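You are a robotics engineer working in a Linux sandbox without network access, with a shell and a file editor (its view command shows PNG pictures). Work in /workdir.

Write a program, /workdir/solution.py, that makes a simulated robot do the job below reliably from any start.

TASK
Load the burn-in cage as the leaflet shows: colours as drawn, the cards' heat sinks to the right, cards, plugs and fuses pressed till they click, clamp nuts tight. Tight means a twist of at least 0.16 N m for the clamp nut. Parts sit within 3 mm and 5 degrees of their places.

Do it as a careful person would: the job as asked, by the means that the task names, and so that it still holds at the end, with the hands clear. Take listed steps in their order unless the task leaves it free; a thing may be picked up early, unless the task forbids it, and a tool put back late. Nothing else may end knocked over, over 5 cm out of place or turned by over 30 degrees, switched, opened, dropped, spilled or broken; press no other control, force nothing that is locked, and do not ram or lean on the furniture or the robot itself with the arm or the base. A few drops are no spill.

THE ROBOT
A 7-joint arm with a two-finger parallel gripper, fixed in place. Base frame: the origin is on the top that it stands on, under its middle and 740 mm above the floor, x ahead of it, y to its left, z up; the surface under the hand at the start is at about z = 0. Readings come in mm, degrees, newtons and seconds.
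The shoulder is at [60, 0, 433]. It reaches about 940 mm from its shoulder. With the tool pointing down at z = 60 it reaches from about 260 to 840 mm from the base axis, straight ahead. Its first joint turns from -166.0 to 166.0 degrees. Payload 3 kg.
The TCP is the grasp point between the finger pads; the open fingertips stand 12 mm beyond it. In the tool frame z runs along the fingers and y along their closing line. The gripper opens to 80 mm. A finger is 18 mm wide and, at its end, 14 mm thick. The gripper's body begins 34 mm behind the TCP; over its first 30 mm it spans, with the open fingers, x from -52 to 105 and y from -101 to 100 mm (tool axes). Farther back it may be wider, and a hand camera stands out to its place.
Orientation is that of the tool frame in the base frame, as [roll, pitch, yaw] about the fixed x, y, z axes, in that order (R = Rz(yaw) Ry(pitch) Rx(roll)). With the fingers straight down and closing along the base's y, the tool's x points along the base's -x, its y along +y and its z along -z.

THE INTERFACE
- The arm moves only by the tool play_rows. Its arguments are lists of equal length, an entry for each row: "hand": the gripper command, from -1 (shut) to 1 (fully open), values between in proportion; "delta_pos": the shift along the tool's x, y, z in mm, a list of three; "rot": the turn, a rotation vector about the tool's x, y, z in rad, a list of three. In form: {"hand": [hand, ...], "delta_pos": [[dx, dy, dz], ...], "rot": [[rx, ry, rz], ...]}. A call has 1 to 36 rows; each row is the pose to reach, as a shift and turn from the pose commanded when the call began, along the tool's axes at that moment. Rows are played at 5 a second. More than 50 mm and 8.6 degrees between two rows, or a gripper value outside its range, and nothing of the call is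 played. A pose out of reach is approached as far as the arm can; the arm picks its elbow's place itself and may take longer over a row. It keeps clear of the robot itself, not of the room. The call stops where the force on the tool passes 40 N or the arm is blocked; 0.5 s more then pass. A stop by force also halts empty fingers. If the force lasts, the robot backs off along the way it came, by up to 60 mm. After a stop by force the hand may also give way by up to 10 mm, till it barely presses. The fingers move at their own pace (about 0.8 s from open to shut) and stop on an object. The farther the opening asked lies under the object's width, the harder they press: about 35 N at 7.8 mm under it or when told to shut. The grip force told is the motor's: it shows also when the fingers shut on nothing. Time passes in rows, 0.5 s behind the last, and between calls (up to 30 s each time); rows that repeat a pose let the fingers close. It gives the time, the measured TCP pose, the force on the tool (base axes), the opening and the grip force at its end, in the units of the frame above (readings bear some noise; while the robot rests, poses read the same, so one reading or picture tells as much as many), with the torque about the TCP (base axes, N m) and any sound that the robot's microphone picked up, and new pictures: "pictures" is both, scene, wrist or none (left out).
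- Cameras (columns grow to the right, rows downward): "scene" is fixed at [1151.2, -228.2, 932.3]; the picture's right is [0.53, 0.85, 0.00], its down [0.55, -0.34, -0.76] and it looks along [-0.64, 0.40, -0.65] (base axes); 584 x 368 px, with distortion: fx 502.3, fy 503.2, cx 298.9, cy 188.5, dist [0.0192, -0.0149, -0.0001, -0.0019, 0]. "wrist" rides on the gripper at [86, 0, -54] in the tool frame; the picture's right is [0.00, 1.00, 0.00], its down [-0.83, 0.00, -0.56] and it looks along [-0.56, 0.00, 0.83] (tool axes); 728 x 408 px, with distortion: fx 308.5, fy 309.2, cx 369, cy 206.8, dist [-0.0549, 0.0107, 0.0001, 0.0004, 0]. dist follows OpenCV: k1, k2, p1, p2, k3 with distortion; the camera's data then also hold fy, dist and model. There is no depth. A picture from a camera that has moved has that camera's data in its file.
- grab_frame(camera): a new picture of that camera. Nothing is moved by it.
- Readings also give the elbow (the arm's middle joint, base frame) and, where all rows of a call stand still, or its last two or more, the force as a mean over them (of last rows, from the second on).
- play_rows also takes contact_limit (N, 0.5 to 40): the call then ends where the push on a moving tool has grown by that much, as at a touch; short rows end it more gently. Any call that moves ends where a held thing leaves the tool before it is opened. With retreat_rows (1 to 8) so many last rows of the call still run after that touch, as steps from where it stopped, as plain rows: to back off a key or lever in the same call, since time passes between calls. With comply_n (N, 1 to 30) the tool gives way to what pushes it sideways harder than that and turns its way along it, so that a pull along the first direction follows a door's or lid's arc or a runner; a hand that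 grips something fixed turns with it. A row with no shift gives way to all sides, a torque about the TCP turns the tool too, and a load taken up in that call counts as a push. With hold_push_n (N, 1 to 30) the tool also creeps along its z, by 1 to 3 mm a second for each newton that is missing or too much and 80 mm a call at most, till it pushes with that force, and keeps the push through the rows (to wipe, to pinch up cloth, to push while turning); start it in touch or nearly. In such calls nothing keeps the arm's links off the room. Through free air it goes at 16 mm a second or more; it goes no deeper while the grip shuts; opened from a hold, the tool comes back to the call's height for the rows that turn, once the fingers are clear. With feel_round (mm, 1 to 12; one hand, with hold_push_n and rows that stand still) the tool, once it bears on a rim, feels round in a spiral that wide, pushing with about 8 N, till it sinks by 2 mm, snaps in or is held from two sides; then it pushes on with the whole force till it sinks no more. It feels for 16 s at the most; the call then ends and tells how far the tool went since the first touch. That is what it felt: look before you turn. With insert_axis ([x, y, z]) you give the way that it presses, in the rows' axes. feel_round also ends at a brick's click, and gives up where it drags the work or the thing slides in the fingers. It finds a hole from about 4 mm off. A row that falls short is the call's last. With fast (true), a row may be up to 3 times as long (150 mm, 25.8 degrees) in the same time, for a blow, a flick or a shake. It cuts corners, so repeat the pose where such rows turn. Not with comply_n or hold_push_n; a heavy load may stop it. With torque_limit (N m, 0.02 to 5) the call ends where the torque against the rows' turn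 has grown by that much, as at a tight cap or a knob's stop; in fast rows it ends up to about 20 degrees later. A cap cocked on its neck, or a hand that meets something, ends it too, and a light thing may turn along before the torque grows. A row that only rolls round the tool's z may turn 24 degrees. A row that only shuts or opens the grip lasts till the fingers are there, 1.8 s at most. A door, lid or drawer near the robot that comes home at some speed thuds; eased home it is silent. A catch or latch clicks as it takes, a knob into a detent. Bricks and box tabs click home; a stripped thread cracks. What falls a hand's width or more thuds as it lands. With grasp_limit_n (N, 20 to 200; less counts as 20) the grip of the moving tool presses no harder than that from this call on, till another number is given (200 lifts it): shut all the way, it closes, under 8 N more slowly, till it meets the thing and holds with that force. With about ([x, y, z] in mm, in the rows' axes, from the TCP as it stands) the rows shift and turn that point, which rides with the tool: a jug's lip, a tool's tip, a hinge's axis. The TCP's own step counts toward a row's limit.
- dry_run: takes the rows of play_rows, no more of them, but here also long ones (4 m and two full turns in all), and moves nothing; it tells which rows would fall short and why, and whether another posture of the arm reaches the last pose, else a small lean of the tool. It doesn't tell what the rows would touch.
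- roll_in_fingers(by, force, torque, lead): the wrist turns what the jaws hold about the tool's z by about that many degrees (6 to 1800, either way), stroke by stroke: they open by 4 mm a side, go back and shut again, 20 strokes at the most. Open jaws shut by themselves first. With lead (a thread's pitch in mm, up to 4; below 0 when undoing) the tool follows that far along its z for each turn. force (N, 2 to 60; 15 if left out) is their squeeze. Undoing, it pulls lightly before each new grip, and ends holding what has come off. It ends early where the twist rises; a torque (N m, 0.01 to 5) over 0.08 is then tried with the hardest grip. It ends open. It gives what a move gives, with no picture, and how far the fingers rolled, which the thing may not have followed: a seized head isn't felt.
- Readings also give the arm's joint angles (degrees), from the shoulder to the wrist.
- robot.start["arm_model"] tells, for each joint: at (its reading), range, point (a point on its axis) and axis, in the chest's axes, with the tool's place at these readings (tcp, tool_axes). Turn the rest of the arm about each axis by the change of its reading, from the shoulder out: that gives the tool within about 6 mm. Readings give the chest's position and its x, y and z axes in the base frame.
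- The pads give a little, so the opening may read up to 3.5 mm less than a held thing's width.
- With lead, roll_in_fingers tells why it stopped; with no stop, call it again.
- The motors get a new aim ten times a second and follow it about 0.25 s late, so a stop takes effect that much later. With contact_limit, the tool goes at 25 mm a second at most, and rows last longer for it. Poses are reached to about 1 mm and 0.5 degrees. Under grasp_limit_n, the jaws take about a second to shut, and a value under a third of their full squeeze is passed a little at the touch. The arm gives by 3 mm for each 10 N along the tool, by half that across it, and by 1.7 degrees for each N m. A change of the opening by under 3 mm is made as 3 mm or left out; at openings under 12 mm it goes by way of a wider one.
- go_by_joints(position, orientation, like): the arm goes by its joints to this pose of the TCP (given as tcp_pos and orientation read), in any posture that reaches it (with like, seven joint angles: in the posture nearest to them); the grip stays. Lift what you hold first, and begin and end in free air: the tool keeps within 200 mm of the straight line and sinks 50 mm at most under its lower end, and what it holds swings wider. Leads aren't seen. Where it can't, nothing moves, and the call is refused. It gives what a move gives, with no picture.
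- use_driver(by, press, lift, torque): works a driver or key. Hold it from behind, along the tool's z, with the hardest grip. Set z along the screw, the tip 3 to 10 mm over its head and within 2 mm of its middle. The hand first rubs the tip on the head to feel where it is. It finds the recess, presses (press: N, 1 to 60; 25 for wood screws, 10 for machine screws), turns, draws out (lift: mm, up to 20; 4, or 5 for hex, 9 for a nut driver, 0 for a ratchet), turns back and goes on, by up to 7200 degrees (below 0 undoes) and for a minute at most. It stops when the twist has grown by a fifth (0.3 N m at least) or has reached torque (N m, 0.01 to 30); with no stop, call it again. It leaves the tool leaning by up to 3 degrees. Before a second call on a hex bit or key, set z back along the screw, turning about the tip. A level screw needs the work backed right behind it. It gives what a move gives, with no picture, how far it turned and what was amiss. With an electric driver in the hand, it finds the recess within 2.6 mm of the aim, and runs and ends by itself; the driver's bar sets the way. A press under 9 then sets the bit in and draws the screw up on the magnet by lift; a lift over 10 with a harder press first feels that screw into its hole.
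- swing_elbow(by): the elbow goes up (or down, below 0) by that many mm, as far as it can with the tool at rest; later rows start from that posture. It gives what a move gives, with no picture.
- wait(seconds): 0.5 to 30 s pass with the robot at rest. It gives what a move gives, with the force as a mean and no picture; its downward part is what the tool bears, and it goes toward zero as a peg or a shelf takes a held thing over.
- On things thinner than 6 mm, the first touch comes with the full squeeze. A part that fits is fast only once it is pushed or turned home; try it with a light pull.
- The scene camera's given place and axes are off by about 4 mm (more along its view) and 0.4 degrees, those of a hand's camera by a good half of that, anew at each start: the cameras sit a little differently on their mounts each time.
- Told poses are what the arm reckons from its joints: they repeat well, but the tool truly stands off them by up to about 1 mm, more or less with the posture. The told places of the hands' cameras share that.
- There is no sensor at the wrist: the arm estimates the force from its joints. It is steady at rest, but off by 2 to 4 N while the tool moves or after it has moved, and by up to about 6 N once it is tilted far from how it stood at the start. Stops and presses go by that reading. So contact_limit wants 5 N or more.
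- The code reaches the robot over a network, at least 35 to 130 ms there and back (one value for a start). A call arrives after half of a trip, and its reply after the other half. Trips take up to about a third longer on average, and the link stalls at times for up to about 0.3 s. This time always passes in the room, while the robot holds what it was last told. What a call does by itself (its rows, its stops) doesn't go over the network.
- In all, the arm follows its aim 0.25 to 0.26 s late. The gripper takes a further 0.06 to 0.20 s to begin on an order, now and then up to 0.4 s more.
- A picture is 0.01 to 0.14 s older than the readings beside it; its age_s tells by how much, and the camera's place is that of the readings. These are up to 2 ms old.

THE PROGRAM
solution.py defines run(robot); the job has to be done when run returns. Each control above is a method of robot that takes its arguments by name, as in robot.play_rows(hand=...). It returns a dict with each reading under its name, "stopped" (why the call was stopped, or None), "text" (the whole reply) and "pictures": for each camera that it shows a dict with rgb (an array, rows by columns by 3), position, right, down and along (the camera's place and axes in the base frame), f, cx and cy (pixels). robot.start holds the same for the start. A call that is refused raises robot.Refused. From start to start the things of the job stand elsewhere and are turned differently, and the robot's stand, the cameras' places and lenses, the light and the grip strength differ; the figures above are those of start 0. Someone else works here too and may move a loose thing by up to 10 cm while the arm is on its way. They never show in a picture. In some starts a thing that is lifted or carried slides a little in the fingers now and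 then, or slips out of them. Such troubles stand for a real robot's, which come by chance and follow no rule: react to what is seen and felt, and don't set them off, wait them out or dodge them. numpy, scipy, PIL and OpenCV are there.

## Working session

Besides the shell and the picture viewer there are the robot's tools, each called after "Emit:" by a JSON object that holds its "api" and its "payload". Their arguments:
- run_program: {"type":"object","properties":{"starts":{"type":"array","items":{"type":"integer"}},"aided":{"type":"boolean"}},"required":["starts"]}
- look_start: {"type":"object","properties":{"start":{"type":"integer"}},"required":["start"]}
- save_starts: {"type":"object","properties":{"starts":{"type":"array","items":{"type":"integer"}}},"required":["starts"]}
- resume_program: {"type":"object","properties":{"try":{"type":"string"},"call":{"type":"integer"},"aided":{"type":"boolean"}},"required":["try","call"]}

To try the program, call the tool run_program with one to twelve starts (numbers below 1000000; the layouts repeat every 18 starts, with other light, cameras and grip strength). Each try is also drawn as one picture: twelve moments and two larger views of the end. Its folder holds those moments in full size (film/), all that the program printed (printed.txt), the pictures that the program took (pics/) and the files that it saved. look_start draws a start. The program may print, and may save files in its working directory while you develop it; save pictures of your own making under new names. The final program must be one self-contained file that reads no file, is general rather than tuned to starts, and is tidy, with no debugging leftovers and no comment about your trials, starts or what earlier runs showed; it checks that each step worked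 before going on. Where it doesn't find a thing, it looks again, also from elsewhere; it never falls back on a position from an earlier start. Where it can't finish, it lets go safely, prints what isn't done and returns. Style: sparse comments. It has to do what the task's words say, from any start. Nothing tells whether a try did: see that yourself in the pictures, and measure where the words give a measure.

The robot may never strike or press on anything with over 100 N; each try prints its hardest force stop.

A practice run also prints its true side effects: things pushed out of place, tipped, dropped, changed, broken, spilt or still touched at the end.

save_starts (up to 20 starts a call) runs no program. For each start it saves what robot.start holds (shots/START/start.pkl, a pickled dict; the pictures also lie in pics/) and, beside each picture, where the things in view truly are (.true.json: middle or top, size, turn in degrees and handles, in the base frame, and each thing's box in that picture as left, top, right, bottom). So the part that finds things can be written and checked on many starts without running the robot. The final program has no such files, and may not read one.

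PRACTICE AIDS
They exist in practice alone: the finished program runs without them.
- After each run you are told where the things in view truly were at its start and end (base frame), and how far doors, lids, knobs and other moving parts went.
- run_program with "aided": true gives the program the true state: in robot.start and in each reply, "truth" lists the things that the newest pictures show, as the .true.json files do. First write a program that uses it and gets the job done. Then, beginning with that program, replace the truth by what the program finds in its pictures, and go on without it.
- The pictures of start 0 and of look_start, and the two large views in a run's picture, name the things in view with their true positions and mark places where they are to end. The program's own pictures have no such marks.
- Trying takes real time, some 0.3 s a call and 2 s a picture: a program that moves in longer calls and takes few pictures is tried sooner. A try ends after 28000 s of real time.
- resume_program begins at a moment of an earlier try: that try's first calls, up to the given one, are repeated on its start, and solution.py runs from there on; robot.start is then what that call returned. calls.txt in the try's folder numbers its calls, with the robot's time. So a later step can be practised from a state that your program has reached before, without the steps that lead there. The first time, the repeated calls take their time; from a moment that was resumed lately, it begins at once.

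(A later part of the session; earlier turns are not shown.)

```bash
cd /workdir && cat src/a_geometry.py src/b_vision.py src/c_body.py src/d_kit.py
```

```text
"""Loads the burn-in cage as its leaflet shows: guides, cards, plugs, fuses, bar, nuts.

Lengths are in mm, angles in degrees. Poses are 4 x 4 matrices. The kit frame lies on the
table under the middle of the cage's board: x to the right, y toward the leaflet, z up.
"""
import collections
import contextlib
import copy
import functools
import itertools

import cv2
import numpy as np
from scipy.ndimage import gaussian_filter, maximum_filter
from scipy.spatial.transform import Rotation

X, Y, Z = np.eye(3)


# ---------------------------------------------------------------- poses

def shift(x=0.0, y=0.0, z=0.0):
    T = np.eye(4)
    T[:3, 3] = x, y, z
    return T


def twist(vector):
    """A turn given as a rotation vector in degrees."""
    T = np.eye(4)
    T[:3, :3] = cv2.Rodrigues(np.radians(np.asarray(vector, float)))[0]
    return T


def turn(axis, degrees):
    return twist(axis * degrees)


def nudge(six):
    return shift(*six[:3]) @ twist(six[3:6])


def inverse(T):
    out = np.eye(4)
    out[:3, :3] = T[:3, :3].T
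    out[:3, 3] = -T[:3, :3].T @ T[:3, 3]
    return out


def apply(T, points):
    return np.asarray(points, float) @ T[:3, :3].T + T[:3, 3]


def rotation_of(T):
    return np.degrees(Rotation.from_matrix(T[:3, :3]).as_rotvec())


def heading(vector):
    return float(np.degrees(np.arctan2(vector[1], vector[0])))


def wrap(angle, period=360.0):
    return (angle + period / 2) % period - period / 2


def unit(v):
    return v / (np.linalg.norm(v, axis=-1, keepdims=True) + 1e-12)


def norm(v):
    return float(np.linalg.norm(v))


def gap(A, B):
    """Distance and angle between two poses."""
    return norm(A[:3, 3] - B[:3, 3]), norm(rotation_of(inverse(A) @ B))


def blend(A, B, t):
    T = A @ twist(rotation_of(inverse(A) @ B) * t)
    T[:3, 3] = A[:3, 3] + (B[:3, 3] - A[:3, 3]) * t
    return T


def tool_pose(reading):
    T = shift(*reading["tcp_pos"])
    T[:3, :3] = Rotation.from_euler("xyz", reading["orientation"], degrees=True).as_matrix()
    return T


def up(height, pose):
    return shift(z=height) @ pose


def backed(height, tool):
    """The tool drawn back on the steepest way that runs along its pads."""
    return shift(*unit(Z - tool[:3, 1] * tool[2, 1]) * height) @ tool


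def hand_down(point, yaw, lean=0.0):
    """Fingers down, the camera looking toward yaw; a lean above 0 lowers the camera's side."""
    return shift(*point) @ turn(Z, yaw) @ turn(Y, 180.0 - lean)


# ---------------------------------------------------------------- pictures and model fitting

COLOURS, UNTINTED, FAINT = ("red", "yellow", "blue"), ("any", "other"), ("white", "cream", "steel")
CONTRASTS = {
    "dark": (0.6, -1.0, 0.0), "green": (-0.9, 1.0, 0.0), "hole": (-0.2, -0.2, -0.2), "light": (0.4, 0.0, 0.3),
    "red": (0.8, -0.9, 0.0), "yellow": (0.45, 0.35, -0.9), "blue": (-0.45, -0.45, 0.9),
    "cream": (1.1, -0.2, -0.8), "white": (1.1, -0.2, -0.8), "metal": (1.0, -1.1, 0.4), "steel": (0.4, 0.0, 0.3),
}


class Photo:
    """A picture's pixels and the layers made from them; only the latest layers are kept."""

    def __init__(self, pixels, gain):
        self.pixels, self.gain = pixels, np.float32(gain)

    @functools.lru_cache(8)
    def rgb(self):
        return self.pixels.astype(np.float32) * self.gain

    @functools.lru_cache(32)
    def map(self, tint):
        """A grey picture in which things of this tint stand out bright."""
        grey = np.ascontiguousarray(self.rgb() @ np.array(CONTRASTS[tint], np.float32))
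        return cv2.GaussianBlur(grey, (0, 0), 1.0) if tint in ("cream", "white") else grey

    @functools.lru_cache(12)
    def purity(self, colour):
        """A colour's contrast as a share of the brightness, which shading leaves alone."""
        return cv2.GaussianBlur(self.map(colour) / (sum(cv2.split(self.rgb())) + 20), (0, 0), 0.8)

    @functools.lru_cache(40)
    def mask(self, tint):
        """How surely each pixel has this tint, from 0 to 1."""
        tint = {"white": "cream", "steel": "light"}.get(tint, tint)
        red, green, blue = cv2.split(cv2.GaussianBlur(self.rgb(), (0, 0), 0.8))
        total = red + green + blue + 20
        verdure = (green - (red + blue) / 2) / (green + 8)
        if tint in ("light", "dark"):
            small = np.clip(cv2.resize(total, None, fx=0.25, fy=0.25, interpolation=cv2.INTER_AREA) / 3, 0, 255)
            around = 3.0 * cv2.resize(cv2.medianBlur(small.astype(np.uint8), 31), total.shape[::-1])
        masks = {
            "red": lambda: ramp((red - green) / total, 0.2, 0.3),
            "yellow": lambda: ramp((green - blue) / total, 0.12, 0.2) * ramp((red - green) / total, 0, 0.03),
            "blue": lambda: ramp((blue - red) / total, 0.14, 0.24),
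            "cream": lambda: ramp((red - blue) / total, 0, 0.02) * ramp((red - blue) / total, 0.2, 0.12) * ramp(total, 130, 220),
            "light": lambda: ramp(total / around, 1.0, 1.2) * ramp(verdure, 0.1, 0.05),
            "dark": lambda: ramp(total / around, 0.9, 0.65) * ramp(verdure, 0.12, 0.07),
            "green": lambda: ramp(verdure, 0.25, 0.4),
            "mat": lambda: ramp(verdure, 0.04, 0.13)}
        return masks[tint]().astype(np.float32)


class View:
    """A photo with its camera's pose in the frame that the caller works in."""

    def __init__(self, picture, pose, tool=None, opening=80.0, gain=1.0):
        self.photo = Photo(picture["rgb"], gain)
        self.pose, self.tool, self.opening = pose, tool, opening
        self.focal = np.array([picture["f"], picture.get("fy", picture["f"])], float)
        self.centre = np.array([picture["cx"], picture["cy"]], float)
        self.dist = np.array(picture.get("dist", np.zeros(5)), float)
        self.size = np.array(picture["rgb"].shape[1::-1])
        self.free = np.ones(picture["rgb"].shape[:2], np.uint8)
        if tool is not None:
            self.hide_fingers()

    @staticmethod
    def told_pose(picture):
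        u, _, v = np.linalg.svd(np.array([picture[k] for k in ("right", "down", "along")], float).T)
        T = shift(*picture["position"])
        T[:3, :3] = u @ v
        return T

    def hide_fingers(self):
        half = self.opening / 2
        pad = [(x, half + y, z) for x in (-10, 10) for y in (-1, 15.5) for z in (-8, 13)]
        shank = [(x, half + y, z) for x in (-12, 12) for y, z in ((8, -7), (16, -7), (12, -35), (28, -22), (28, -35))]
        for part, side in itertools.product((pad, shank), (1, -1)):
            uv = self.project(apply(self.tool, np.array(part) * (1, side, 1)))
            cv2.fillConvexPoly(self.free, cv2.convexHull(np.round(uv).astype(np.int32)), 0)

    def hide_box(self, B):
        pixels = np.stack(np.meshgrid(*(np.arange(1.5, n, 4) for n in self.size)), -1)
        rays, eye = self.rays(pixels) @ B[:3, :3] + 1e-9, (self.pose[:3, 3] - B[:3, 3]) @ B[:3, :3]
        near, far = (-np.sign(rays) * B[3, :3] - eye) / rays, (np.sign(rays) * B[3, :3] - eye) / rays
        missed = (near.max(1).clip(0) > far.min(1)).reshape(pixels.shape[:2]).astype(np.uint8)
        self.free &= cv2.resize(cv2.erode(missed, None), tuple(map(int, self.size)), interpolation=cv2.INTER_NEAREST)

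    def without(self, groups):
        """A copy in which the hull of each group of points is hidden."""
        other = copy.copy(self)
        other.free = self.free.copy()
        for points in groups:
            if ((points - self.pose[:3, 3]) @ self.pose[:3, 2]).min() > 20:
                cv2.fillConvexPoly(other.free, cv2.convexHull(np.round(self.project(points)).astype(np.int32)), 0)
        other.free = cv2.erode(other.free, np.ones((5, 5), np.uint8))
        return other

    def project(self, points, pose=None):
        pose = self.pose if pose is None else pose
        q = (np.asarray(points, float) - pose[:3, 3]) @ pose[:3, :3]
        x, y = (np.clip(q[..., k] / np.maximum(q[..., 2], 1.0), -2.5, 2.5) for k in (0, 1))
        k1, k2, p1, p2, k3 = self.dist
        r2 = x * x + y * y
        g = 1 + r2 * (k1 + r2 * (k2 + r2 * k3))
        u = x * g + 2 * p1 * x * y + p2 * (r2 + 2 * x * x)
        v = y * g + p1 * (r2 + 2 * y * y) + 2 * p2 * x * y
        return np.stack([u, v], -1) * self.focal + self.centre

    def rays(self, uv):
        K = np.array([[self.focal[0], 0, self.centre[0]], [0, self.focal[1], self.centre[1]], [0, 0, 1]])
        flat = cv2.undistortPoints(np.asarray(uv, float).reshape(-1, 1, 2), K, self.dist).reshape(-1, 2)
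        return np.c_[flat, np.ones(len(flat))] @ self.pose[:3, :3].T

    def shows(self, uv, margin=3):
        inside = np.all((uv >= margin) & (uv <= self.size - 1 - margin), -1)
        ij = np.clip(np.round(uv), 0, self.size - 1).astype(int)
        return inside & (self.free[ij[..., 1], ij[..., 0]] > 0)


def ramp(values, zero, one):
    return np.clip((values - zero) / (one - zero), 0, 1)


def sample(image, uv):
    uv = np.asarray(uv, np.float32)
    grid = uv.reshape(-1, uv.shape[-2], 2)
    out = cv2.remap(image, grid, None, cv2.INTER_LINEAR, borderMode=cv2.BORDER_REPLICATE)
    return out.reshape(uv.shape[:-1] + image.shape[2:])


def rectangle(x, y, half_x, half_y):
    return [(x - half_x, y - half_y), (x + half_x, y - half_y), (x + half_x, y + half_y), (x - half_x, y + half_y)]


def circle(x, y, radius, sides=12):
    return [(x + radius * np.cos(a), y + radius * np.sin(a)) for a in np.arange(sides) * 2 * np.pi / sides]


class Shape:
    """Convex prisms whose faces name the contrast that they show in, or two: in the shade and facing up."""

    def __init__(self):
        self.corners = np.zeros((0, 3))
        self.faces, self.tints, self.edges, self.solids, self.roundings = [], [], [], [], []

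    def add(self, outline, z0, z1, top=None, sides=None, bottom=None, solid=True, pose=np.eye(4), rounding=0.0):
        n, c, f = len(outline), len(self.corners), len(self.faces)
        points = [(x, y, z) for z in (z0, z1) for x, y in outline]
        self.corners = np.vstack([self.corners, apply(pose, points)])
        for i in range(n):
            j = (i + 1) % n
            self.faces.append((c + i, c + j, c + n + j))
            self.edges += [(c + i, c + j, f + i, f + n + 1), (c + n + i, c + n + j, f + i, f + n),
                           (c + j, c + n + j, f + i, f + j)]
        self.faces += [(c + n, c + n + 1, c + n + 2), (c + 2, c + 1, c)]
        self.tints += [sides] * n + [top, bottom]
        self.roundings += [rounding] * (n + 2)
        if solid:
            self.solids.append(slice(f, f + n + 2))
        return self

    def without(self, tint):
        other = copy.copy(self)
        other.tints = [None if name == tint else name for name in self.tints]
        return other

    def tints_when(self, normals):
        return [tint[int(normal[2] > 0.4)] if isinstance(tint, tuple) else tint for tint, normal in zip(self.tints, normals)]

    def planes(self, corners):
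        a, b, c = corners[np.array(self.faces).T]
        normals = unit(np.cross(b - a, c - a))
        return normals, np.sum(normals * a, 1)

    def hides(self, corners, points, eye):
        normals, offsets = self.planes(corners)
        hidden = np.zeros(len(points), bool)
        for part in self.solids:
            depth = offsets[part] - 0.15 - points @ normals[part].T
            rate = (eye - points) @ normals[part].T
            t = depth / np.where(np.abs(rate) < 1e-9, 1e-9, rate)
            enter = np.where(rate < 0, t, 0).max(1).clip(0)
            hidden |= enter < np.where(rate >= 0, t, 1).min(1).clip(None, 1)
        return hidden

    def outline(self, corners, view, eye_pose, spacing):
        """Points on the borders of the tinted faces that face the camera."""
        eye = eye_pose[:3, 3]
        normals, offsets = self.planes(corners)
        facing, tints = normals @ eye - offsets > 0, self.tints_when(normals)
        pixels = view.project(corners, eye_pose)
        found = []
        for i, j, f, g in self.edges:
            for a, b in ((f, g), (g, f)):
                if facing[a] and tints[a] and not (facing[b] and tints[b] == tints[a]):
                    count = int(np.clip(norm(pixels[i] - pixels[j]) / spacing, 1, 60))
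                    out = unit(normals[b] - normals[a] * (normals[a] @ normals[b]))
                    inset = 0 * out
                    if self.roundings[a] and not facing[b]:
                        both = normals[a] + normals[b]
                        side = unit(np.cross(corners[j] - corners[i], corners[i] - eye))
                        inset = self.roundings[a] * (side * np.sign(side @ both) - both)
                    found += [(i, j, t, out, inset, tints[a]) for t in (np.arange(count) + 1) / (count + 1)]
        return [np.array(column) for column in zip(*found)]


class Edges:
    """The model's border points in one view, matched with the picture's edges."""

    def __init__(self, shape, corners, view, eye_pose, reach, blockers=(), spacing=4.0):
        self.view, self.expected, self.count = view, 0, 0
        found = shape.outline(corners, view, eye_pose, spacing)
        if not found:
            return
        self.i, self.j, self.t, out, self.inset, tint = found
        points = self.points(corners)
        uv = view.project(points, eye_pose)
        along = unit(view.project(points + 0.3 * unit(corners[self.j] - corners[self.i]), eye_pose) - uv)
        normal = along[:, ::-1] * (1, -1)
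        normal *= np.sign(np.sum(normal * (view.project(points + 0.3 * out, eye_pose) - uv), 1))[:, None]
        seen = view.shows(uv + 2 * normal) & view.shows(uv - 2 * normal)
        for other, its_corners in [(shape, corners), *blockers]:
            seen &= ~other.hides(its_corners, points - self.inset, eye_pose[:3, 3])
        steps = np.arange(-reach - 1.5, reach + 1.6, 0.5)
        lines = uv[:, None] + steps[:, None] * normal[:, None]
        fall = np.zeros((len(uv), len(steps) - 4), np.float32)
        possible = np.ones(fall.shape, bool)
        for name in set(tint):
            mine, plain = tint == name, name in UNTINTED or name in FAINT and reach <= 3
            image = view.photo.rgb() if plain else view.photo.map(name)
            profile = sum(sample(image, lines[mine] + s * along[mine, None]) for s in (-1, 0, 1)) / 3
            change = profile[:, :-4] - profile[:, 4:]
            fall[mine] = np.linalg.norm(change, axis=-1) / 2.5 if plain else change
            if name in COLOURS:
                within, beyond = (sample(view.photo.purity(name), lines[mine, 2:-2] + s * normal[mine, None]) for s in (-2.5, 2.5))
                possible[mine] = (within > 0.06) & (beyond < 0.75 * within)
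        seen &= ~np.isin(tint, UNTINTED) | (reach <= 4)
        steps, rows = steps[2:-2], np.arange(len(uv))
        peaks = (fall[:, 1:-1] >= fall[:, :-2]) & (fall[:, 1:-1] > fall[:, 2:]) & possible[:, 1:-1]
        best = np.argmax(peaks * fall[:, 1:-1] / (1 + (steps[1:-1] / reach) ** 2), 1) + 1
        a, b, c = (fall[rows, best + k] for k in (-1, 0, 1))
        offset = steps[best] + 0.25 * np.clip((a - c) / np.minimum(a - 2 * b + c, -1e-6), -1, 1)
< truncated lines 349-472 >
...en(second):
        return 999.0
    A, B = first[:, None], second[None]
    R = np.swapaxes(A[..., :3, :3], -1, -2) @ B[..., :3, :3]
    t = np.einsum("...ji,...j->...i", A[..., :3, :3], B[..., :3, 3] - A[..., :3, 3])
    a, b = np.broadcast_arrays(A[..., 3, :3], B[..., 3, :3])
    S = np.abs(R)
    along_a = np.abs(t) - a - np.einsum("...ij,...j->...i", S, b)
    along_b = np.abs(np.einsum("...ij,...i->...j", R, t)) - b - np.einsum("...ij,...i->...j", S, a)
    apart = np.maximum(along_a.max(-1), along_b.max(-1))
    near = apart < 40
    if near.any():
        R, S, t, a, b = R[near], S[near], t[near], a[near], b[near]
        p, q = [1, 2, 0], [2, 0, 1]
        across = (np.abs(t[:, q, None] * R[:, p] - t[:, p, None] * R[:, q])
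                  - a[:, p, None] * S[:, q] - a[:, q, None] * S[:, p]
                  - b[:, None, p] * S[:, :, q] - b[:, None, q] * S[:, :, p])
        across = np.where(S < 0.999, across / np.sqrt(np.maximum(1 - R * R, 1e-4)), -999)
        apart[near] = np.maximum(apart[near], across.max((1, 2)))
    return apart.min(0) if each else float(apart.min())


def finger_boxes(opening):
    h = opening / 2
    parts = [((-9, h, -7), (9, h + 14, 10)), ((-7, h, 10), (7, h + 14, 12)),
             ((-10, h + 8, -15), (10, h + 21, -7)), ((-11, h + 12, -35), (11, h + 27, -15))]
    return np.array([box(np.multiply(low, (1, s, 1)), np.multiply(high, (1, s, 1))) for low, high in parts for s in (1, -1)])


HAND_BOXES = np.array([
    box((-19, -101, -44), (19, 101, -34)), box((-23, -103, -70), (23, 103, -44)), box((-29, -103, -118), (29, 103, -70)),
    box((-53, -17, -84), (-23, 17, -45)), box((-14, -14, -14), (14, 14, 14), shift(95, 0, -67) @ turn(Y, -34)),
    box((25, -7, -103), (85, 7, -70)), box((-46, -96, -165), (46, 96, -115))])


def arm_boxes(frames):
    return np.array([box(low, high, frames[k]) for k, low, high in LINK_BOXES])




# ---------------------------------------------------------------- the kit

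SLOTS = 32.0 * (np.arange(6) - 2.5)
MAT, BOARD_EDGE = (-390.0, 390.0, -110.0, 190.0), (-123.0, 123.0, -93.0, 93.0)
MAT_Z, BOARD_Z, SOCKET_Z, PIN_Z, STUD_Z = 8.0, 32.4, 41.3, 53.0, 131.0
CARD_Y, PLUG_Y, FUSE_Y, GUIDE_YS = 37.0, -40.0, -75.0, (-5.0, 79.0)
FUSE_XS, POST_XS = (-45.3, 45.3), (-108.0, 108.0)

BOARD = Shape().add(rectangle(0, 0, 123, 93), MAT_Z, 31).add(rectangle(0, 0, 120, 90), 30, BOARD_Z, "green")
for _x in SLOTS:
    BOARD.add(rectangle(_x, PLUG_Y, 10.4, 14.4), BOARD_Z, SOCKET_Z, "dark", "dark")
    BOARD.add(rectangle(_x, CARD_Y, 4.5, 26.9), BOARD_Z, SOCKET_Z, "dark", "dark")
for _x in POST_XS:
    BOARD.add(circle(_x, CARD_Y, 6.5, 6), BOARD_Z, STUD_Z)

GROUND_BOXES = np.array([box((-1500, -1500, -100), (1500, 1500, 0)), box((MAT[0], MAT[2], -1), (MAT[1], MAT[3], MAT_Z))])
CAGE_BOXES = np.array(
    [box((-124, -94, 0), (124, 94, BOARD_Z)), box((-91, -55, 0), (91, -25, SOCKET_Z)), box((-85, 10, 0), (85, 64, SOCKET_Z))]
    + [box((x + 11.5 * s, FUSE_Y - 8, 0), (x + 22 * s, FUSE_Y + 8, SOCKET_Z)) for x in FUSE_XS for s in (1, -1)]
    + [box((x - 7, CARD_Y - 7, 0), (x + 7, CARD_Y + 7, 114)) for x in POST_XS]
    + [box((x - 3, CARD_Y - 3, 0), (x + 3, CARD_Y + 3, STUD_Z)) for x in POST_XS]
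    + [box((x - 3, y - 3, 0), (x + 3, y + 3, PIN_Z)) for x in (-104, 104) for y in GUIDE_YS])

# The robot's plate and the pole on it, and its foot and column, in the base frame.
STAND_BOXES = np.array([box((-208, -128, 60), (153, 223, 101)), box((-198, 120, 100), (-110, 210, 125)),
                        box((-186, 133, 100), (-122, 197, 1100)), box((-125, -125, 0), (125, 125, 60))])
TRUNK_BOXES = np.array([box((-100, -100, 100), (135, 100, 240)), box((-10, -75, 240), (130, 75, 490))])


def inside(points, window):
    """How far points lie inside a window (x0, x1, y0, y1)."""
    x, y = points[..., 0], points[..., 1]
    return np.minimum(np.minimum(x - window[0], window[1] - x), np.minimum(y - window[2], window[3] - y))


def ground(points, blur=0.1):
    return MAT_Z * ramp(inside(points, MAT), -blur, blur) + (BOARD_Z - MAT_Z) * ramp(inside(points, BOARD_EDGE), -blur, blur)


def leaflet_boxes(sheet, half_width=215.0, front=3.0):
    """The leaflet on its stand; the sheet's frame has x along its foot and y up its face."""
    return np.array([box((-half_width, 0, -150), (half_width, 302, front), sheet)])


def holder_boxes(part):
    """The pins that a guide is kept on, or the posts and the rail that hold a card in the rack."""
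    holders = {"guide": [((x - 3, -3, -25), (x + 3, 3, -4)) for x in (-104, 104)],
               "card": [((-6, 36 * s, -42), (6, 47 * s, -4)) for s in (1, -1)] + [((-4, -36, -42), (4, 36, -28))]}
    return [box(low, high, part.pose) for low, high in holders.get(part.kind.name, [])]


def rest(height, axis=X, angle=0):
    """A part's pose over the point of the ground under its middle."""
    return shift(z=height) @ turn(axis, angle)


class Grip:
    """A way to hold a part: the tool's pose in the part's frame and the width between the pads.

    final: fit to set the part in. settled: what the grip becomes if the closing pads turn the part.
    """

    def __init__(self, pose, width, cost, final):
        self.pose, self.width, self.cost, self.final, self.settled = pose, width, cost, final, self


def pinch(tips, closing, along, width, cost, final):
    """The two grips with the fingertips at a point; they differ in the side that the camera is on."""
    poses = [shift(*tips - 12 * along) for _ in range(2)]
    for pose, side in zip(poses, (1, -1)):
        pose[:3, :3] = np.c_[np.cross(side * closing, along), side * closing, along]
    return [Grip(pose, width, cost, final) for pose in poses]


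def grips(point, closing, width, down, leans, depth, cost=0.0, final=True):
    """Grips whose pads cover a point, with the fingertips that much deeper along down."""
    both = [pinch(np.add(point, down * depth), closing, apply(turn(closing, lean), down), width, cost, final) for lean in leans]
    return [pair[side] for side in (0, 1) for pair in both]


def both_ways(*angles):
    return [0] + [sign * angle for angle in angles for sign in (1, -1)]


class Kind:
    """A sort of part, told in its own frame, which has the kit's axes when the part is seated.

    rests: how it is kept. lays: how it may be set down to be gripped anew. holds: the places
    (point, closing line, width, depth) by which it is taken when it lies askew. same: turns
    that change nothing. flips: turns that only the marks (tint, least value, points) tell. clear: its height
    over the seat when it is just clear of the cage. proud: that height when it is set in but not
    yet pressed or screwed home. releases: the heights at which it may be let go.
    """

    def __init__(self, name, shape, boxes, rests, grips, holds, lays=None, same=(), flips=(), marks=None,
                 clear=0.0, proud=0.0, releases=(0,), colour=None):
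        self.name, self.shape, self.colour, self.label = name, shape, colour, f"{colour} {name}" if colour else name
        self.boxes = np.array([box(low, high) for low, high in boxes])
        self.rests, self.lays, self.grips, self.holds = rests, lays or rests, grips, holds
        self.same, self.flips, self.marks = [np.eye(4), *same], [np.eye(4), *flips], marks
        self.clear, self.proud, self.releases = clear, proud, releases
        self.clicks = name in ("card", "plug", "fuse")
        self.entered = proud + min(2.0 if self.clicks else 4.5, (clear - proud) / 3)

    def span(self, direction):
        return float(np.ptp(self.shape.corners @ direction))


class Part:
    def __init__(self, kind, pose, score=1.0, views=()):
        self.kind, self.pose, self.score, self.views = kind, pose, score, list(views)
        self.home = self.seated = False

    @property
    def askew(self):
        return levelled(self.kind, self.pose) is None

    @property
    def upright(self):
        return self.pose[2, 2] > 0.99 and not self.askew

    @property
    def top(self):
        return self.blocker[1][:, 2].max()

    @property
    def blocker(self):
        return self.kind.shape, apply(self.pose, self.kind.shape.corners)

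    @property
    def boxes(self):
        return carry(self.pose, self.kind.boxes)


def guide_kind():
    shape = Shape().add(rectangle(0, 0, 112, 6), -25, 25, ("any", "light"), ("any", "white"))
    for x in (-104, 104):
        shape.add(circle(x, 0, 3), 24, 25, "hole", solid=False)
    for x in SLOTS:
        shape.add(rectangle(x, 3.6, 3.5, 2.4), 24, 25, "hole", solid=False)
    ways = grips((0, 0, 19), Y, 12, -Z, both_ways(10, 20), 8) + grips((0, 0, 20), Y, 12, -Z, both_ways(10, 20), 4.5, 1)
    ways += grips((0, 0, 19), Y, 12, -Z, (30, -30), 7, 4)
    for side in (Y, -Y):
        ways += grips((0, 0, 0), Z, 50, side, (30, -30, 36, -36), 0.5, 4, False)
    body = (-112, -6, -25), (112, 6, 25)
    ways = [grip for grip in ways if clearance(carry(grip.pose, HAND_BOXES), box(*body)[None]) > 7]
    holds = [((x, 0, 19), Y, 12, 6) for x in both_ways(25, 50)] + [((x, y, 0), Z, 50, 1.5) for x in both_ways(40) for y in both_ways(3.5)]
    marks = [(x + dx, y, 25.2) for x in SLOTS for dx in (-2, 2) for y in (2.5, 4.5)]
    marks += [(x + dx, 6.2, z) for x in SLOTS for dx, z in ((0, -10), (0, 10), (-2.2, 24), (2.2, 24))]
    flat, on_end = [rest(6, X, angle) for angle in (90, -90)], [rest(112, Y, angle) for angle in (90, -90)]
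    return Kind("guide", shape, [body], [rest(25), flat[0]], ways, holds, [rest(25), *flat, *on_end],
                flips=[turn(axis, 180) for axis in (X, Y, Z)], marks=("light", 0.15, marks), clear=21)


def card_kind(colour):
    shape = Shape().add(rectangle(0, 0, 6, 20), 24, 40, colour, colour, rounding=1.5)
    shape.add(rectangle(0, 0, 0.8, 40), -30, 30, None, "any").add(rectangle(0, 0, 0.8, 25), -40, -30)
    shape.add(rectangle(5, -8.5, 4, 12.5), -18, 10, solid=False)
    boxes = [((-6, -20, 24), (6, 20, 40)), ((-1, -40, -30), (1, 40, 30)), ((-1, -25, -40), (1, 25, -30)), ((0, -25, -22), (10, 30, 12))]
    ways = grips((0, 0, 33), X, 12, -Z, both_ways(12), 6) + grips((0, 0, 36), Y, 40, -Z, both_ways(12, 22, 32, 42), 4.5, 3)
    ways += grips((0, 0, 36), Y, 40, -Z, (47, -47, 52, -52), 4, 3)
    for y in (0, -9, 9):
        ways += grips((0, y, 35), X, 12, -Z, both_ways(12, 22), 4, 0.5 + abs(y) / 9)
    holds = [((0, y, 33), X, 12, 4) for y in (0, -14, 14)] + [((0, 0, z), Y, 40, depth) for z in (35, 40) for depth in (2, 4)]
    holds += [((0, y, z), X, 1.6, 5) for y in (-35, 36) for z in (-25, -8, 8, 25)] + [((0, y, -34), X, 1.6, 5) for y in (-20, 0, 20)]
    holds += [((x, y, 32), Z, 16, 1.2) for x in (-3.5, 3.5) for y in (0, -11, 11)]
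    marks = "metal", 6, [(x, y, 10.2) for y in np.linspace(-19, 0, 8) for x in (5.5, 7.5)]
    return Kind("card", shape, boxes, [rest(42)], ways, holds, [rest(4, Y, -85.4), rest(9.5, Y, 94)],
                flips=[turn(Z, 180)], marks=marks, clear=39, proud=5.5, releases=(0, 12, 22), colour=colour)


def plug_kind(colour):
    shape = Shape().add(rectangle(0, 0, 8, 12), 5, 15, colour, colour, rounding=0.3)
    shape.add(rectangle(0, 0, 8, 12), -15, 5, None, "white", "white", rounding=0.3)
    ways = grips((0, 0, 11), X, 16, -Z, [0, 8, 14, 20, 26], 3.5) + grips((0, 0, 9), Y, 24, -Z, both_ways(18), 5, 0, False)
    ways += grips((2, 0, 0), Y, 24, -X, both_ways(20), 5, 0, False) + grips((2, 0, 0), Z, 30, -X, both_ways(20), 5, 0, False)
    ways += grips((6, 0, 0), Y, 24, -X, [0], 4, 2, False) + grips((6, 0, 0), Z, 30, -X, [0], 4, 2, False)
    ways += grips((3, 0, 8), Y, 24, -X, [-27, -33, -40, -46, -52], 4.5, 0, False)
    ways += grips((0, 6, 8), X, 16, -Y, [0, 20, 33, 45, 52], 5, 0, False) + grips((0, 6, 0), Z, 30, -Y, [0], 5, 0, False)
    ways += grips((0, 0, -9), Y, 24, Z, [0, 30, 42, 52], 5, 0, False)
    holds = [((0, 0, z), axis, width, 3) for z in (0, -10, 10) for axis, width in ((X, 16), (Y, 24))] + [((0, 0, 0), Z, 30, 3)]
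    return Kind("plug", shape, [((-8, -12, -15), (8, 12, 15))], [rest(15), rest(8, Y, 90), rest(12, X, 90)], ways, holds,
                same=[turn(Z, 180)], clear=7, proud=1.5, colour=colour)


def fuse_kind():
    shape = Shape().add(circle(0, 0, 4.9), -12, 12, None, "cream", pose=turn(Y, 90))
    for end in (turn(Y, 90), turn(Y, -90)):
        shape.add(circle(0, 0, 5.15), 12, 18.4, "any", "any", pose=end).add(circle(0, 0, 4.3), 18, 19, "other", solid=False, pose=end)
    ways = grips((0, 0, 0), X, 38, -Z, [0], 1.5) + grips((0, 0, 0), Y, 10, -Z, [0], 2.6, 1)
    for x in (0, -8, 8, -14, 14):
        ways += grips((x, 0, 0), Y, 10, -Z, [0], 3.2, abs(x) / 8, False)[:1]
    same = [turn(X, roll) @ turn(Z, yaw) for roll in both_ways(12, 18, 23) for yaw in (0, 180)]
    holds = [((x, 0, 0), Y, 10, 2.5) for x in both_ways(3, 6, 10, 14)]
    return Kind("fuse", shape, [((-19, -5.1, -5.1), (19, 5.1, 5.1))], [rest(5.15)], ways, holds,
                same=same[1:], clear=6.4, proud=3.4, releases=(3.4,))


def bar_kind():
    shape = Shape().add(rectangle(0, 0, 120, 9), -4, 4, "steel", rounding=0.6)
    for x in POST_XS:
        shape.add(circle(x, 0, 3.5), 3, 4, "hole", solid=False)
    ways = []
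    for x in (0, -25, 25, -50, 50):
        ways += grips((x, 0, 0.5), Y, 18, -Z, both_ways(8) if x else [0], 3.3, abs(x) / 12)
    holds = [((x, 0, 0), Y, 18, 2.5) for x in both_ways(25, 50)]
    return Kind("bar", shape, [((-120, -9, -4), (120, 9, 4))], [rest(12), rest(4)], ways, holds, [rest(4)], [turn(Z, 180)], clear=16)


def nut_kind():
    shape = Shape().add(circle(0, 0, 12), -3, 7, "dark", "dark", "dark").add(circle(0, 0, 2.9), 6, 7, "hole", solid=False)
    shape.add(circle(0, 0, 6.5), -7, -3, None, "yellow", "yellow")
    flat = apply(turn(Z, 15), X)
    ways = grips((0, 0, 3), flat, 23.2, -Z, [0], 4.5)[:1] + grips((0, 0, 3), flat, 23.2, -Z, [15, 30, 45, 90, 135, 180], 4, 0, False)
    holds = [((0, 0, 2), apply(turn(Z, angle), flat), 23.2, 4) for angle in range(0, 180, 30)]
    marks = "yellow", 20, [(x, y, -7.2) for x, y in circle(0, 0, 4.7)]
    return Kind("nut", shape, [((-11, -11, -3), (11, 11, 7)), ((-6, -6, -7), (6, 6, -3))], [rest(7), rest(12, X, 90)], ways, holds,
                same=[turn(Z, a) for a in range(30, 360, 30)], flips=[shift(z=4) @ turn(X, 180)], marks=marks, clear=8, proud=4.6)


GUIDE, FUSE, BAR, NUT = guide_kind(), fuse_kind(), bar_kind(), nut_kind()
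CARDS, PLUGS = {c: card_kind(c) for c in COLOURS}, {c: plug_kind(c) for c in COLOURS}


def seats(card_colours, plug_colours):
    """The leaflet's steps in their order: a kind of part and its place."""
    steps = [(GUIDE, shift(0, y, 57.4) @ turn(Z, yaw)) for y, yaw in zip(GUIDE_YS, (0, 180))]
    steps += [(CARDS[c], shift(x, CARD_Y, 74)) for c, x in zip(card_colours, SLOTS)]
    steps += [(PLUGS[c], shift(x, PLUG_Y, 50.4)) for c, x in zip(plug_colours, SLOTS)]
    steps += [(FUSE, shift(x, FUSE_Y, 41)) for x in FUSE_XS]
    return steps + [(BAR, shift(0, CARD_Y, 119))] + [(NUT, shift(x, CARD_Y, 130)) for x in POST_XS]
```

```bash
cd /workdir && sed -n 240,300p src/b_vision.py && sed -n 1,75p src/c_body.py
```

```text
        steps, rows = steps[2:-2], np.arange(len(uv))
        peaks = (fall[:, 1:-1] >= fall[:, :-2]) & (fall[:, 1:-1] > fall[:, 2:]) & possible[:, 1:-1]
        best = np.argmax(peaks * fall[:, 1:-1] / (1 + (steps[1:-1] / reach) ** 2), 1) + 1
        a, b, c = (fall[rows, best + k] for k in (-1, 0, 1))
        offset = steps[best] + 0.25 * np.clip((a - c) / np.minimum(a - 2 * b + c, -1e-6), -1, 1)
        keep = seen & peaks[rows, best - 1] & (b > 4)
        worth = np.where(np.isin(tint, COLOURS), 1.0, 0.5)
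        self.expected, self.count, self.worth = worth[seen].sum(), int(keep.sum()), worth[keep]
        self.i, self.j, self.t, self.inset, self.normal = (a[keep] for a in (self.i, self.j, self.t, self.inset, normal))
        self.target = (uv + offset[:, None] * normal)[keep]
        self.weight = np.clip(b[keep] / 18, 0, 1)

    def points(self, corners):
        return corners[self.i] + self.t[:, None] * (corners[self.j] - corners[self.i]) + self.inset

    def misses(self, corners, eye_pose):
        return np.sum((self.view.project(self.points(corners), eye_pose) - self.target) * self.normal, 1)


def fit(shape, views, state, spread, reaches, blockers=()):
    """Fits numbers x, which are about 0 within spread, to the views' edges.

    state(x) gives the shape's corners and the views' camera poses. Returns x and the share of
    the model's visible border that lies on an edge.
    """
    spread = np.asarray(spread, float)
    x, share = np.zeros(len(spread)), 0.0
    for reach in reaches:
        corners, eyes = state(x)
        matches = [Edges(shape, corners, v, eye, reach, blockers) for v, eye in zip(views, eyes)]
        if sum(m.count for m in matches) < 8:
            return x, 0.0

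        def misses(x):
            corners, eyes = state(x)
            return np.concatenate([m.misses(corners, eye) for m, eye in zip(matches, eyes) if m.count])

        strength = np.concatenate([m.weight for m in matches if m.count])
        r = misses(x)
        J = np.stack([(misses(x + 0.01 * e) - r) / 0.01 for e in np.eye(len(x))], 1)
        step = np.zeros(len(x))
        for scale in np.geomspace(reach, max(0.15 * reach, 0.5), 5):
            w = strength / (1 + ((r + J @ step) / scale) ** 2) ** 2 / max(1.0, scale)
            step = -np.linalg.solve((J.T * w) @ J + np.diag(spread ** -2), (J.T * w) @ r + x / spread ** 2)
        x = x + step
        worth = np.concatenate([m.worth for m in matches if m.count])
        share = float(worth[np.abs(r + J @ step) < 1.0].sum() / sum(m.expected for m in matches))
    return x, share


# ---------------------------------------------------------------- the arm's kinematics and room

LINKS = [(0, 0, 0), (0, 0, -90), (0, 316, 90), (82.5, 0, 90), (-82.5, 384, -90), (0, 0, 90), (88, 0, 90)]
TOOL = shift(z=207.0) @ turn(Z, 135.0)
READ_SIGN = np.array([1, 1, 1, -1, 1, -1, 1])
READ_ZERO = np.array([0, 0, 0, 0, 0, 180, 45])
LEVERS = np.array([9.0, 9.0, 7.0, 7.0, 4.0, 4.0, 2.0])  # about how many mm the hand moves for a degree
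LINK_BOXES = [(1, (-55, -194, -55), (55, 55, 115)), (2, (-55, -55, -121), (130, 105, 55)),
              (3, (-130, -55, -55), (55, 120, 105)), (4, (-55, -55, -265), (55, 75, -130)),
              (4, (-50, 30, -150), (50, 128, 52)), (5, (-48, -51, -44), (132, 80, 56))]


def link_frames(joints):
    """The frames of the seven joints and of the tool, from the shoulder, for joint readings."""
    T, frames = np.eye(4), []
    for (a, d, alpha), q in zip(LINKS, np.radians(READ_ZERO + READ_SIGN * np.asarray(joints))):
        c, s, ca, sa = np.cos(q), np.sin(q), np.cos(np.radians(alpha)), np.sin(np.radians(alpha))
        T = T @ np.array([[c, -s, 0, a], [s * ca, c * ca, -sa, -sa * d], [s * sa, c * sa, ca, ca * d], [0, 0, 0, 1]])
        frames.append(T)
    return frames + [T @ TOOL]


def postures(tool, limits, step=1.0):
    """Joint readings that reach a tool pose given from the shoulder, swept over the last joint."""
    last = tool @ inverse(TOOL)
    q7 = np.radians(READ_ZERO[6] + np.arange(limits[6, 0], limits[6, 1], step))
    x6 = np.outer(np.cos(q7), last[:3, 0]) - np.outer(np.sin(q7), last[:3, 1])
    y6 = np.tile(-last[:3, 2], (len(q7), 1))
    z6 = np.cross(x6, y6)
    wrist = last[:3, 3] - 88 * x6
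    upper, fore, span = np.hypot(316, 82.5), np.hypot(384, 82.5), np.linalg.norm(wrist, axis=1)
    found = []
    with np.errstate(invalid="ignore"):
        bend = np.arccos((upper ** 2 + fore ** 2 - span ** 2) / (2 * upper * fore))
        q4 = np.arctan2(316, 82.5) + np.arctan2(384, 82.5) + bend - 2 * np.pi
        slant = np.arccos((fore ** 2 + span ** 2 - upper ** 2) / (2 * fore * span)) + np.arctan2(82.5, 384)
        wx, wy = np.sum(wrist * x6, 1), np.sum(wrist * y6, 1)
        for side in (1, -1):
            q6 = np.arctan2(wx, wy) + side * np.arccos(span * np.cos(slant) / np.hypot(wx, wy))
            z5 = np.sin(q6)[:, None] * x6 + np.cos(q6)[:, None] * y6
            x5 = np.cos(q6)[:, None] * x6 - np.sin(q6)[:, None] * y6
            x4 = unit(z5 * np.sum(wrist * z5, 1)[:, None] - wrist)
            z4 = np.cross(x4, z5)
            q5 = np.arctan2(-np.sum(x5 * z4, 1), np.sum(x5 * x4, 1))
            z3 = np.sin(q4)[:, None] * x4 + np.cos(q4)[:, None] * z5
            x3 = np.cos(q4)[:, None] * x4 - np.sin(q4)[:, None] * z5
            for flip in (1, -1):
                q1, q2 = np.arctan2(flip * z3[:, 1], flip * z3[:, 0]), flip * np.arccos(z3[:, 2])
                z2 = np.c_[-np.sin(q1), np.cos(q1), 0 * q1]
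                q3 = np.arctan2(np.sum(x3 * z2, 1), np.sum(x3 * np.cross(z2, z3), 1))
                found.append(np.degrees(np.c_[q1, q2, q3, q4, q5, q6, q7]))
        joints = (np.vstack(found) - READ_ZERO) * READ_SIGN
        joints[:, 5] = wrap(joints[:, 5])
        return joints[np.all((joints >= limits[:, 0]) & (joints <= limits[:, 1]), 1)]


def box(low, high, pose=np.eye(4)):
    """A box as its pose with the half sizes in the last row."""
    low, high = np.array(low, float), np.array(high, float)
    B = pose @ shift(*(low + high) / 2)
    B[3, :3] = np.abs(high - low) / 2
    return B


def corners_of(B):
    return apply(B, np.array(list(itertools.product((-1, 1), repeat=3))) * B[3, :3])


def carry(T, boxes):
    boxes = np.array(boxes, float).reshape(-1, 4, 4)
    out = boxes.copy()
    out[:, :3] = T[:3, :3] @ boxes[:, :3]
    out[:, :3, 3] += T[:3, 3]
    return out
```

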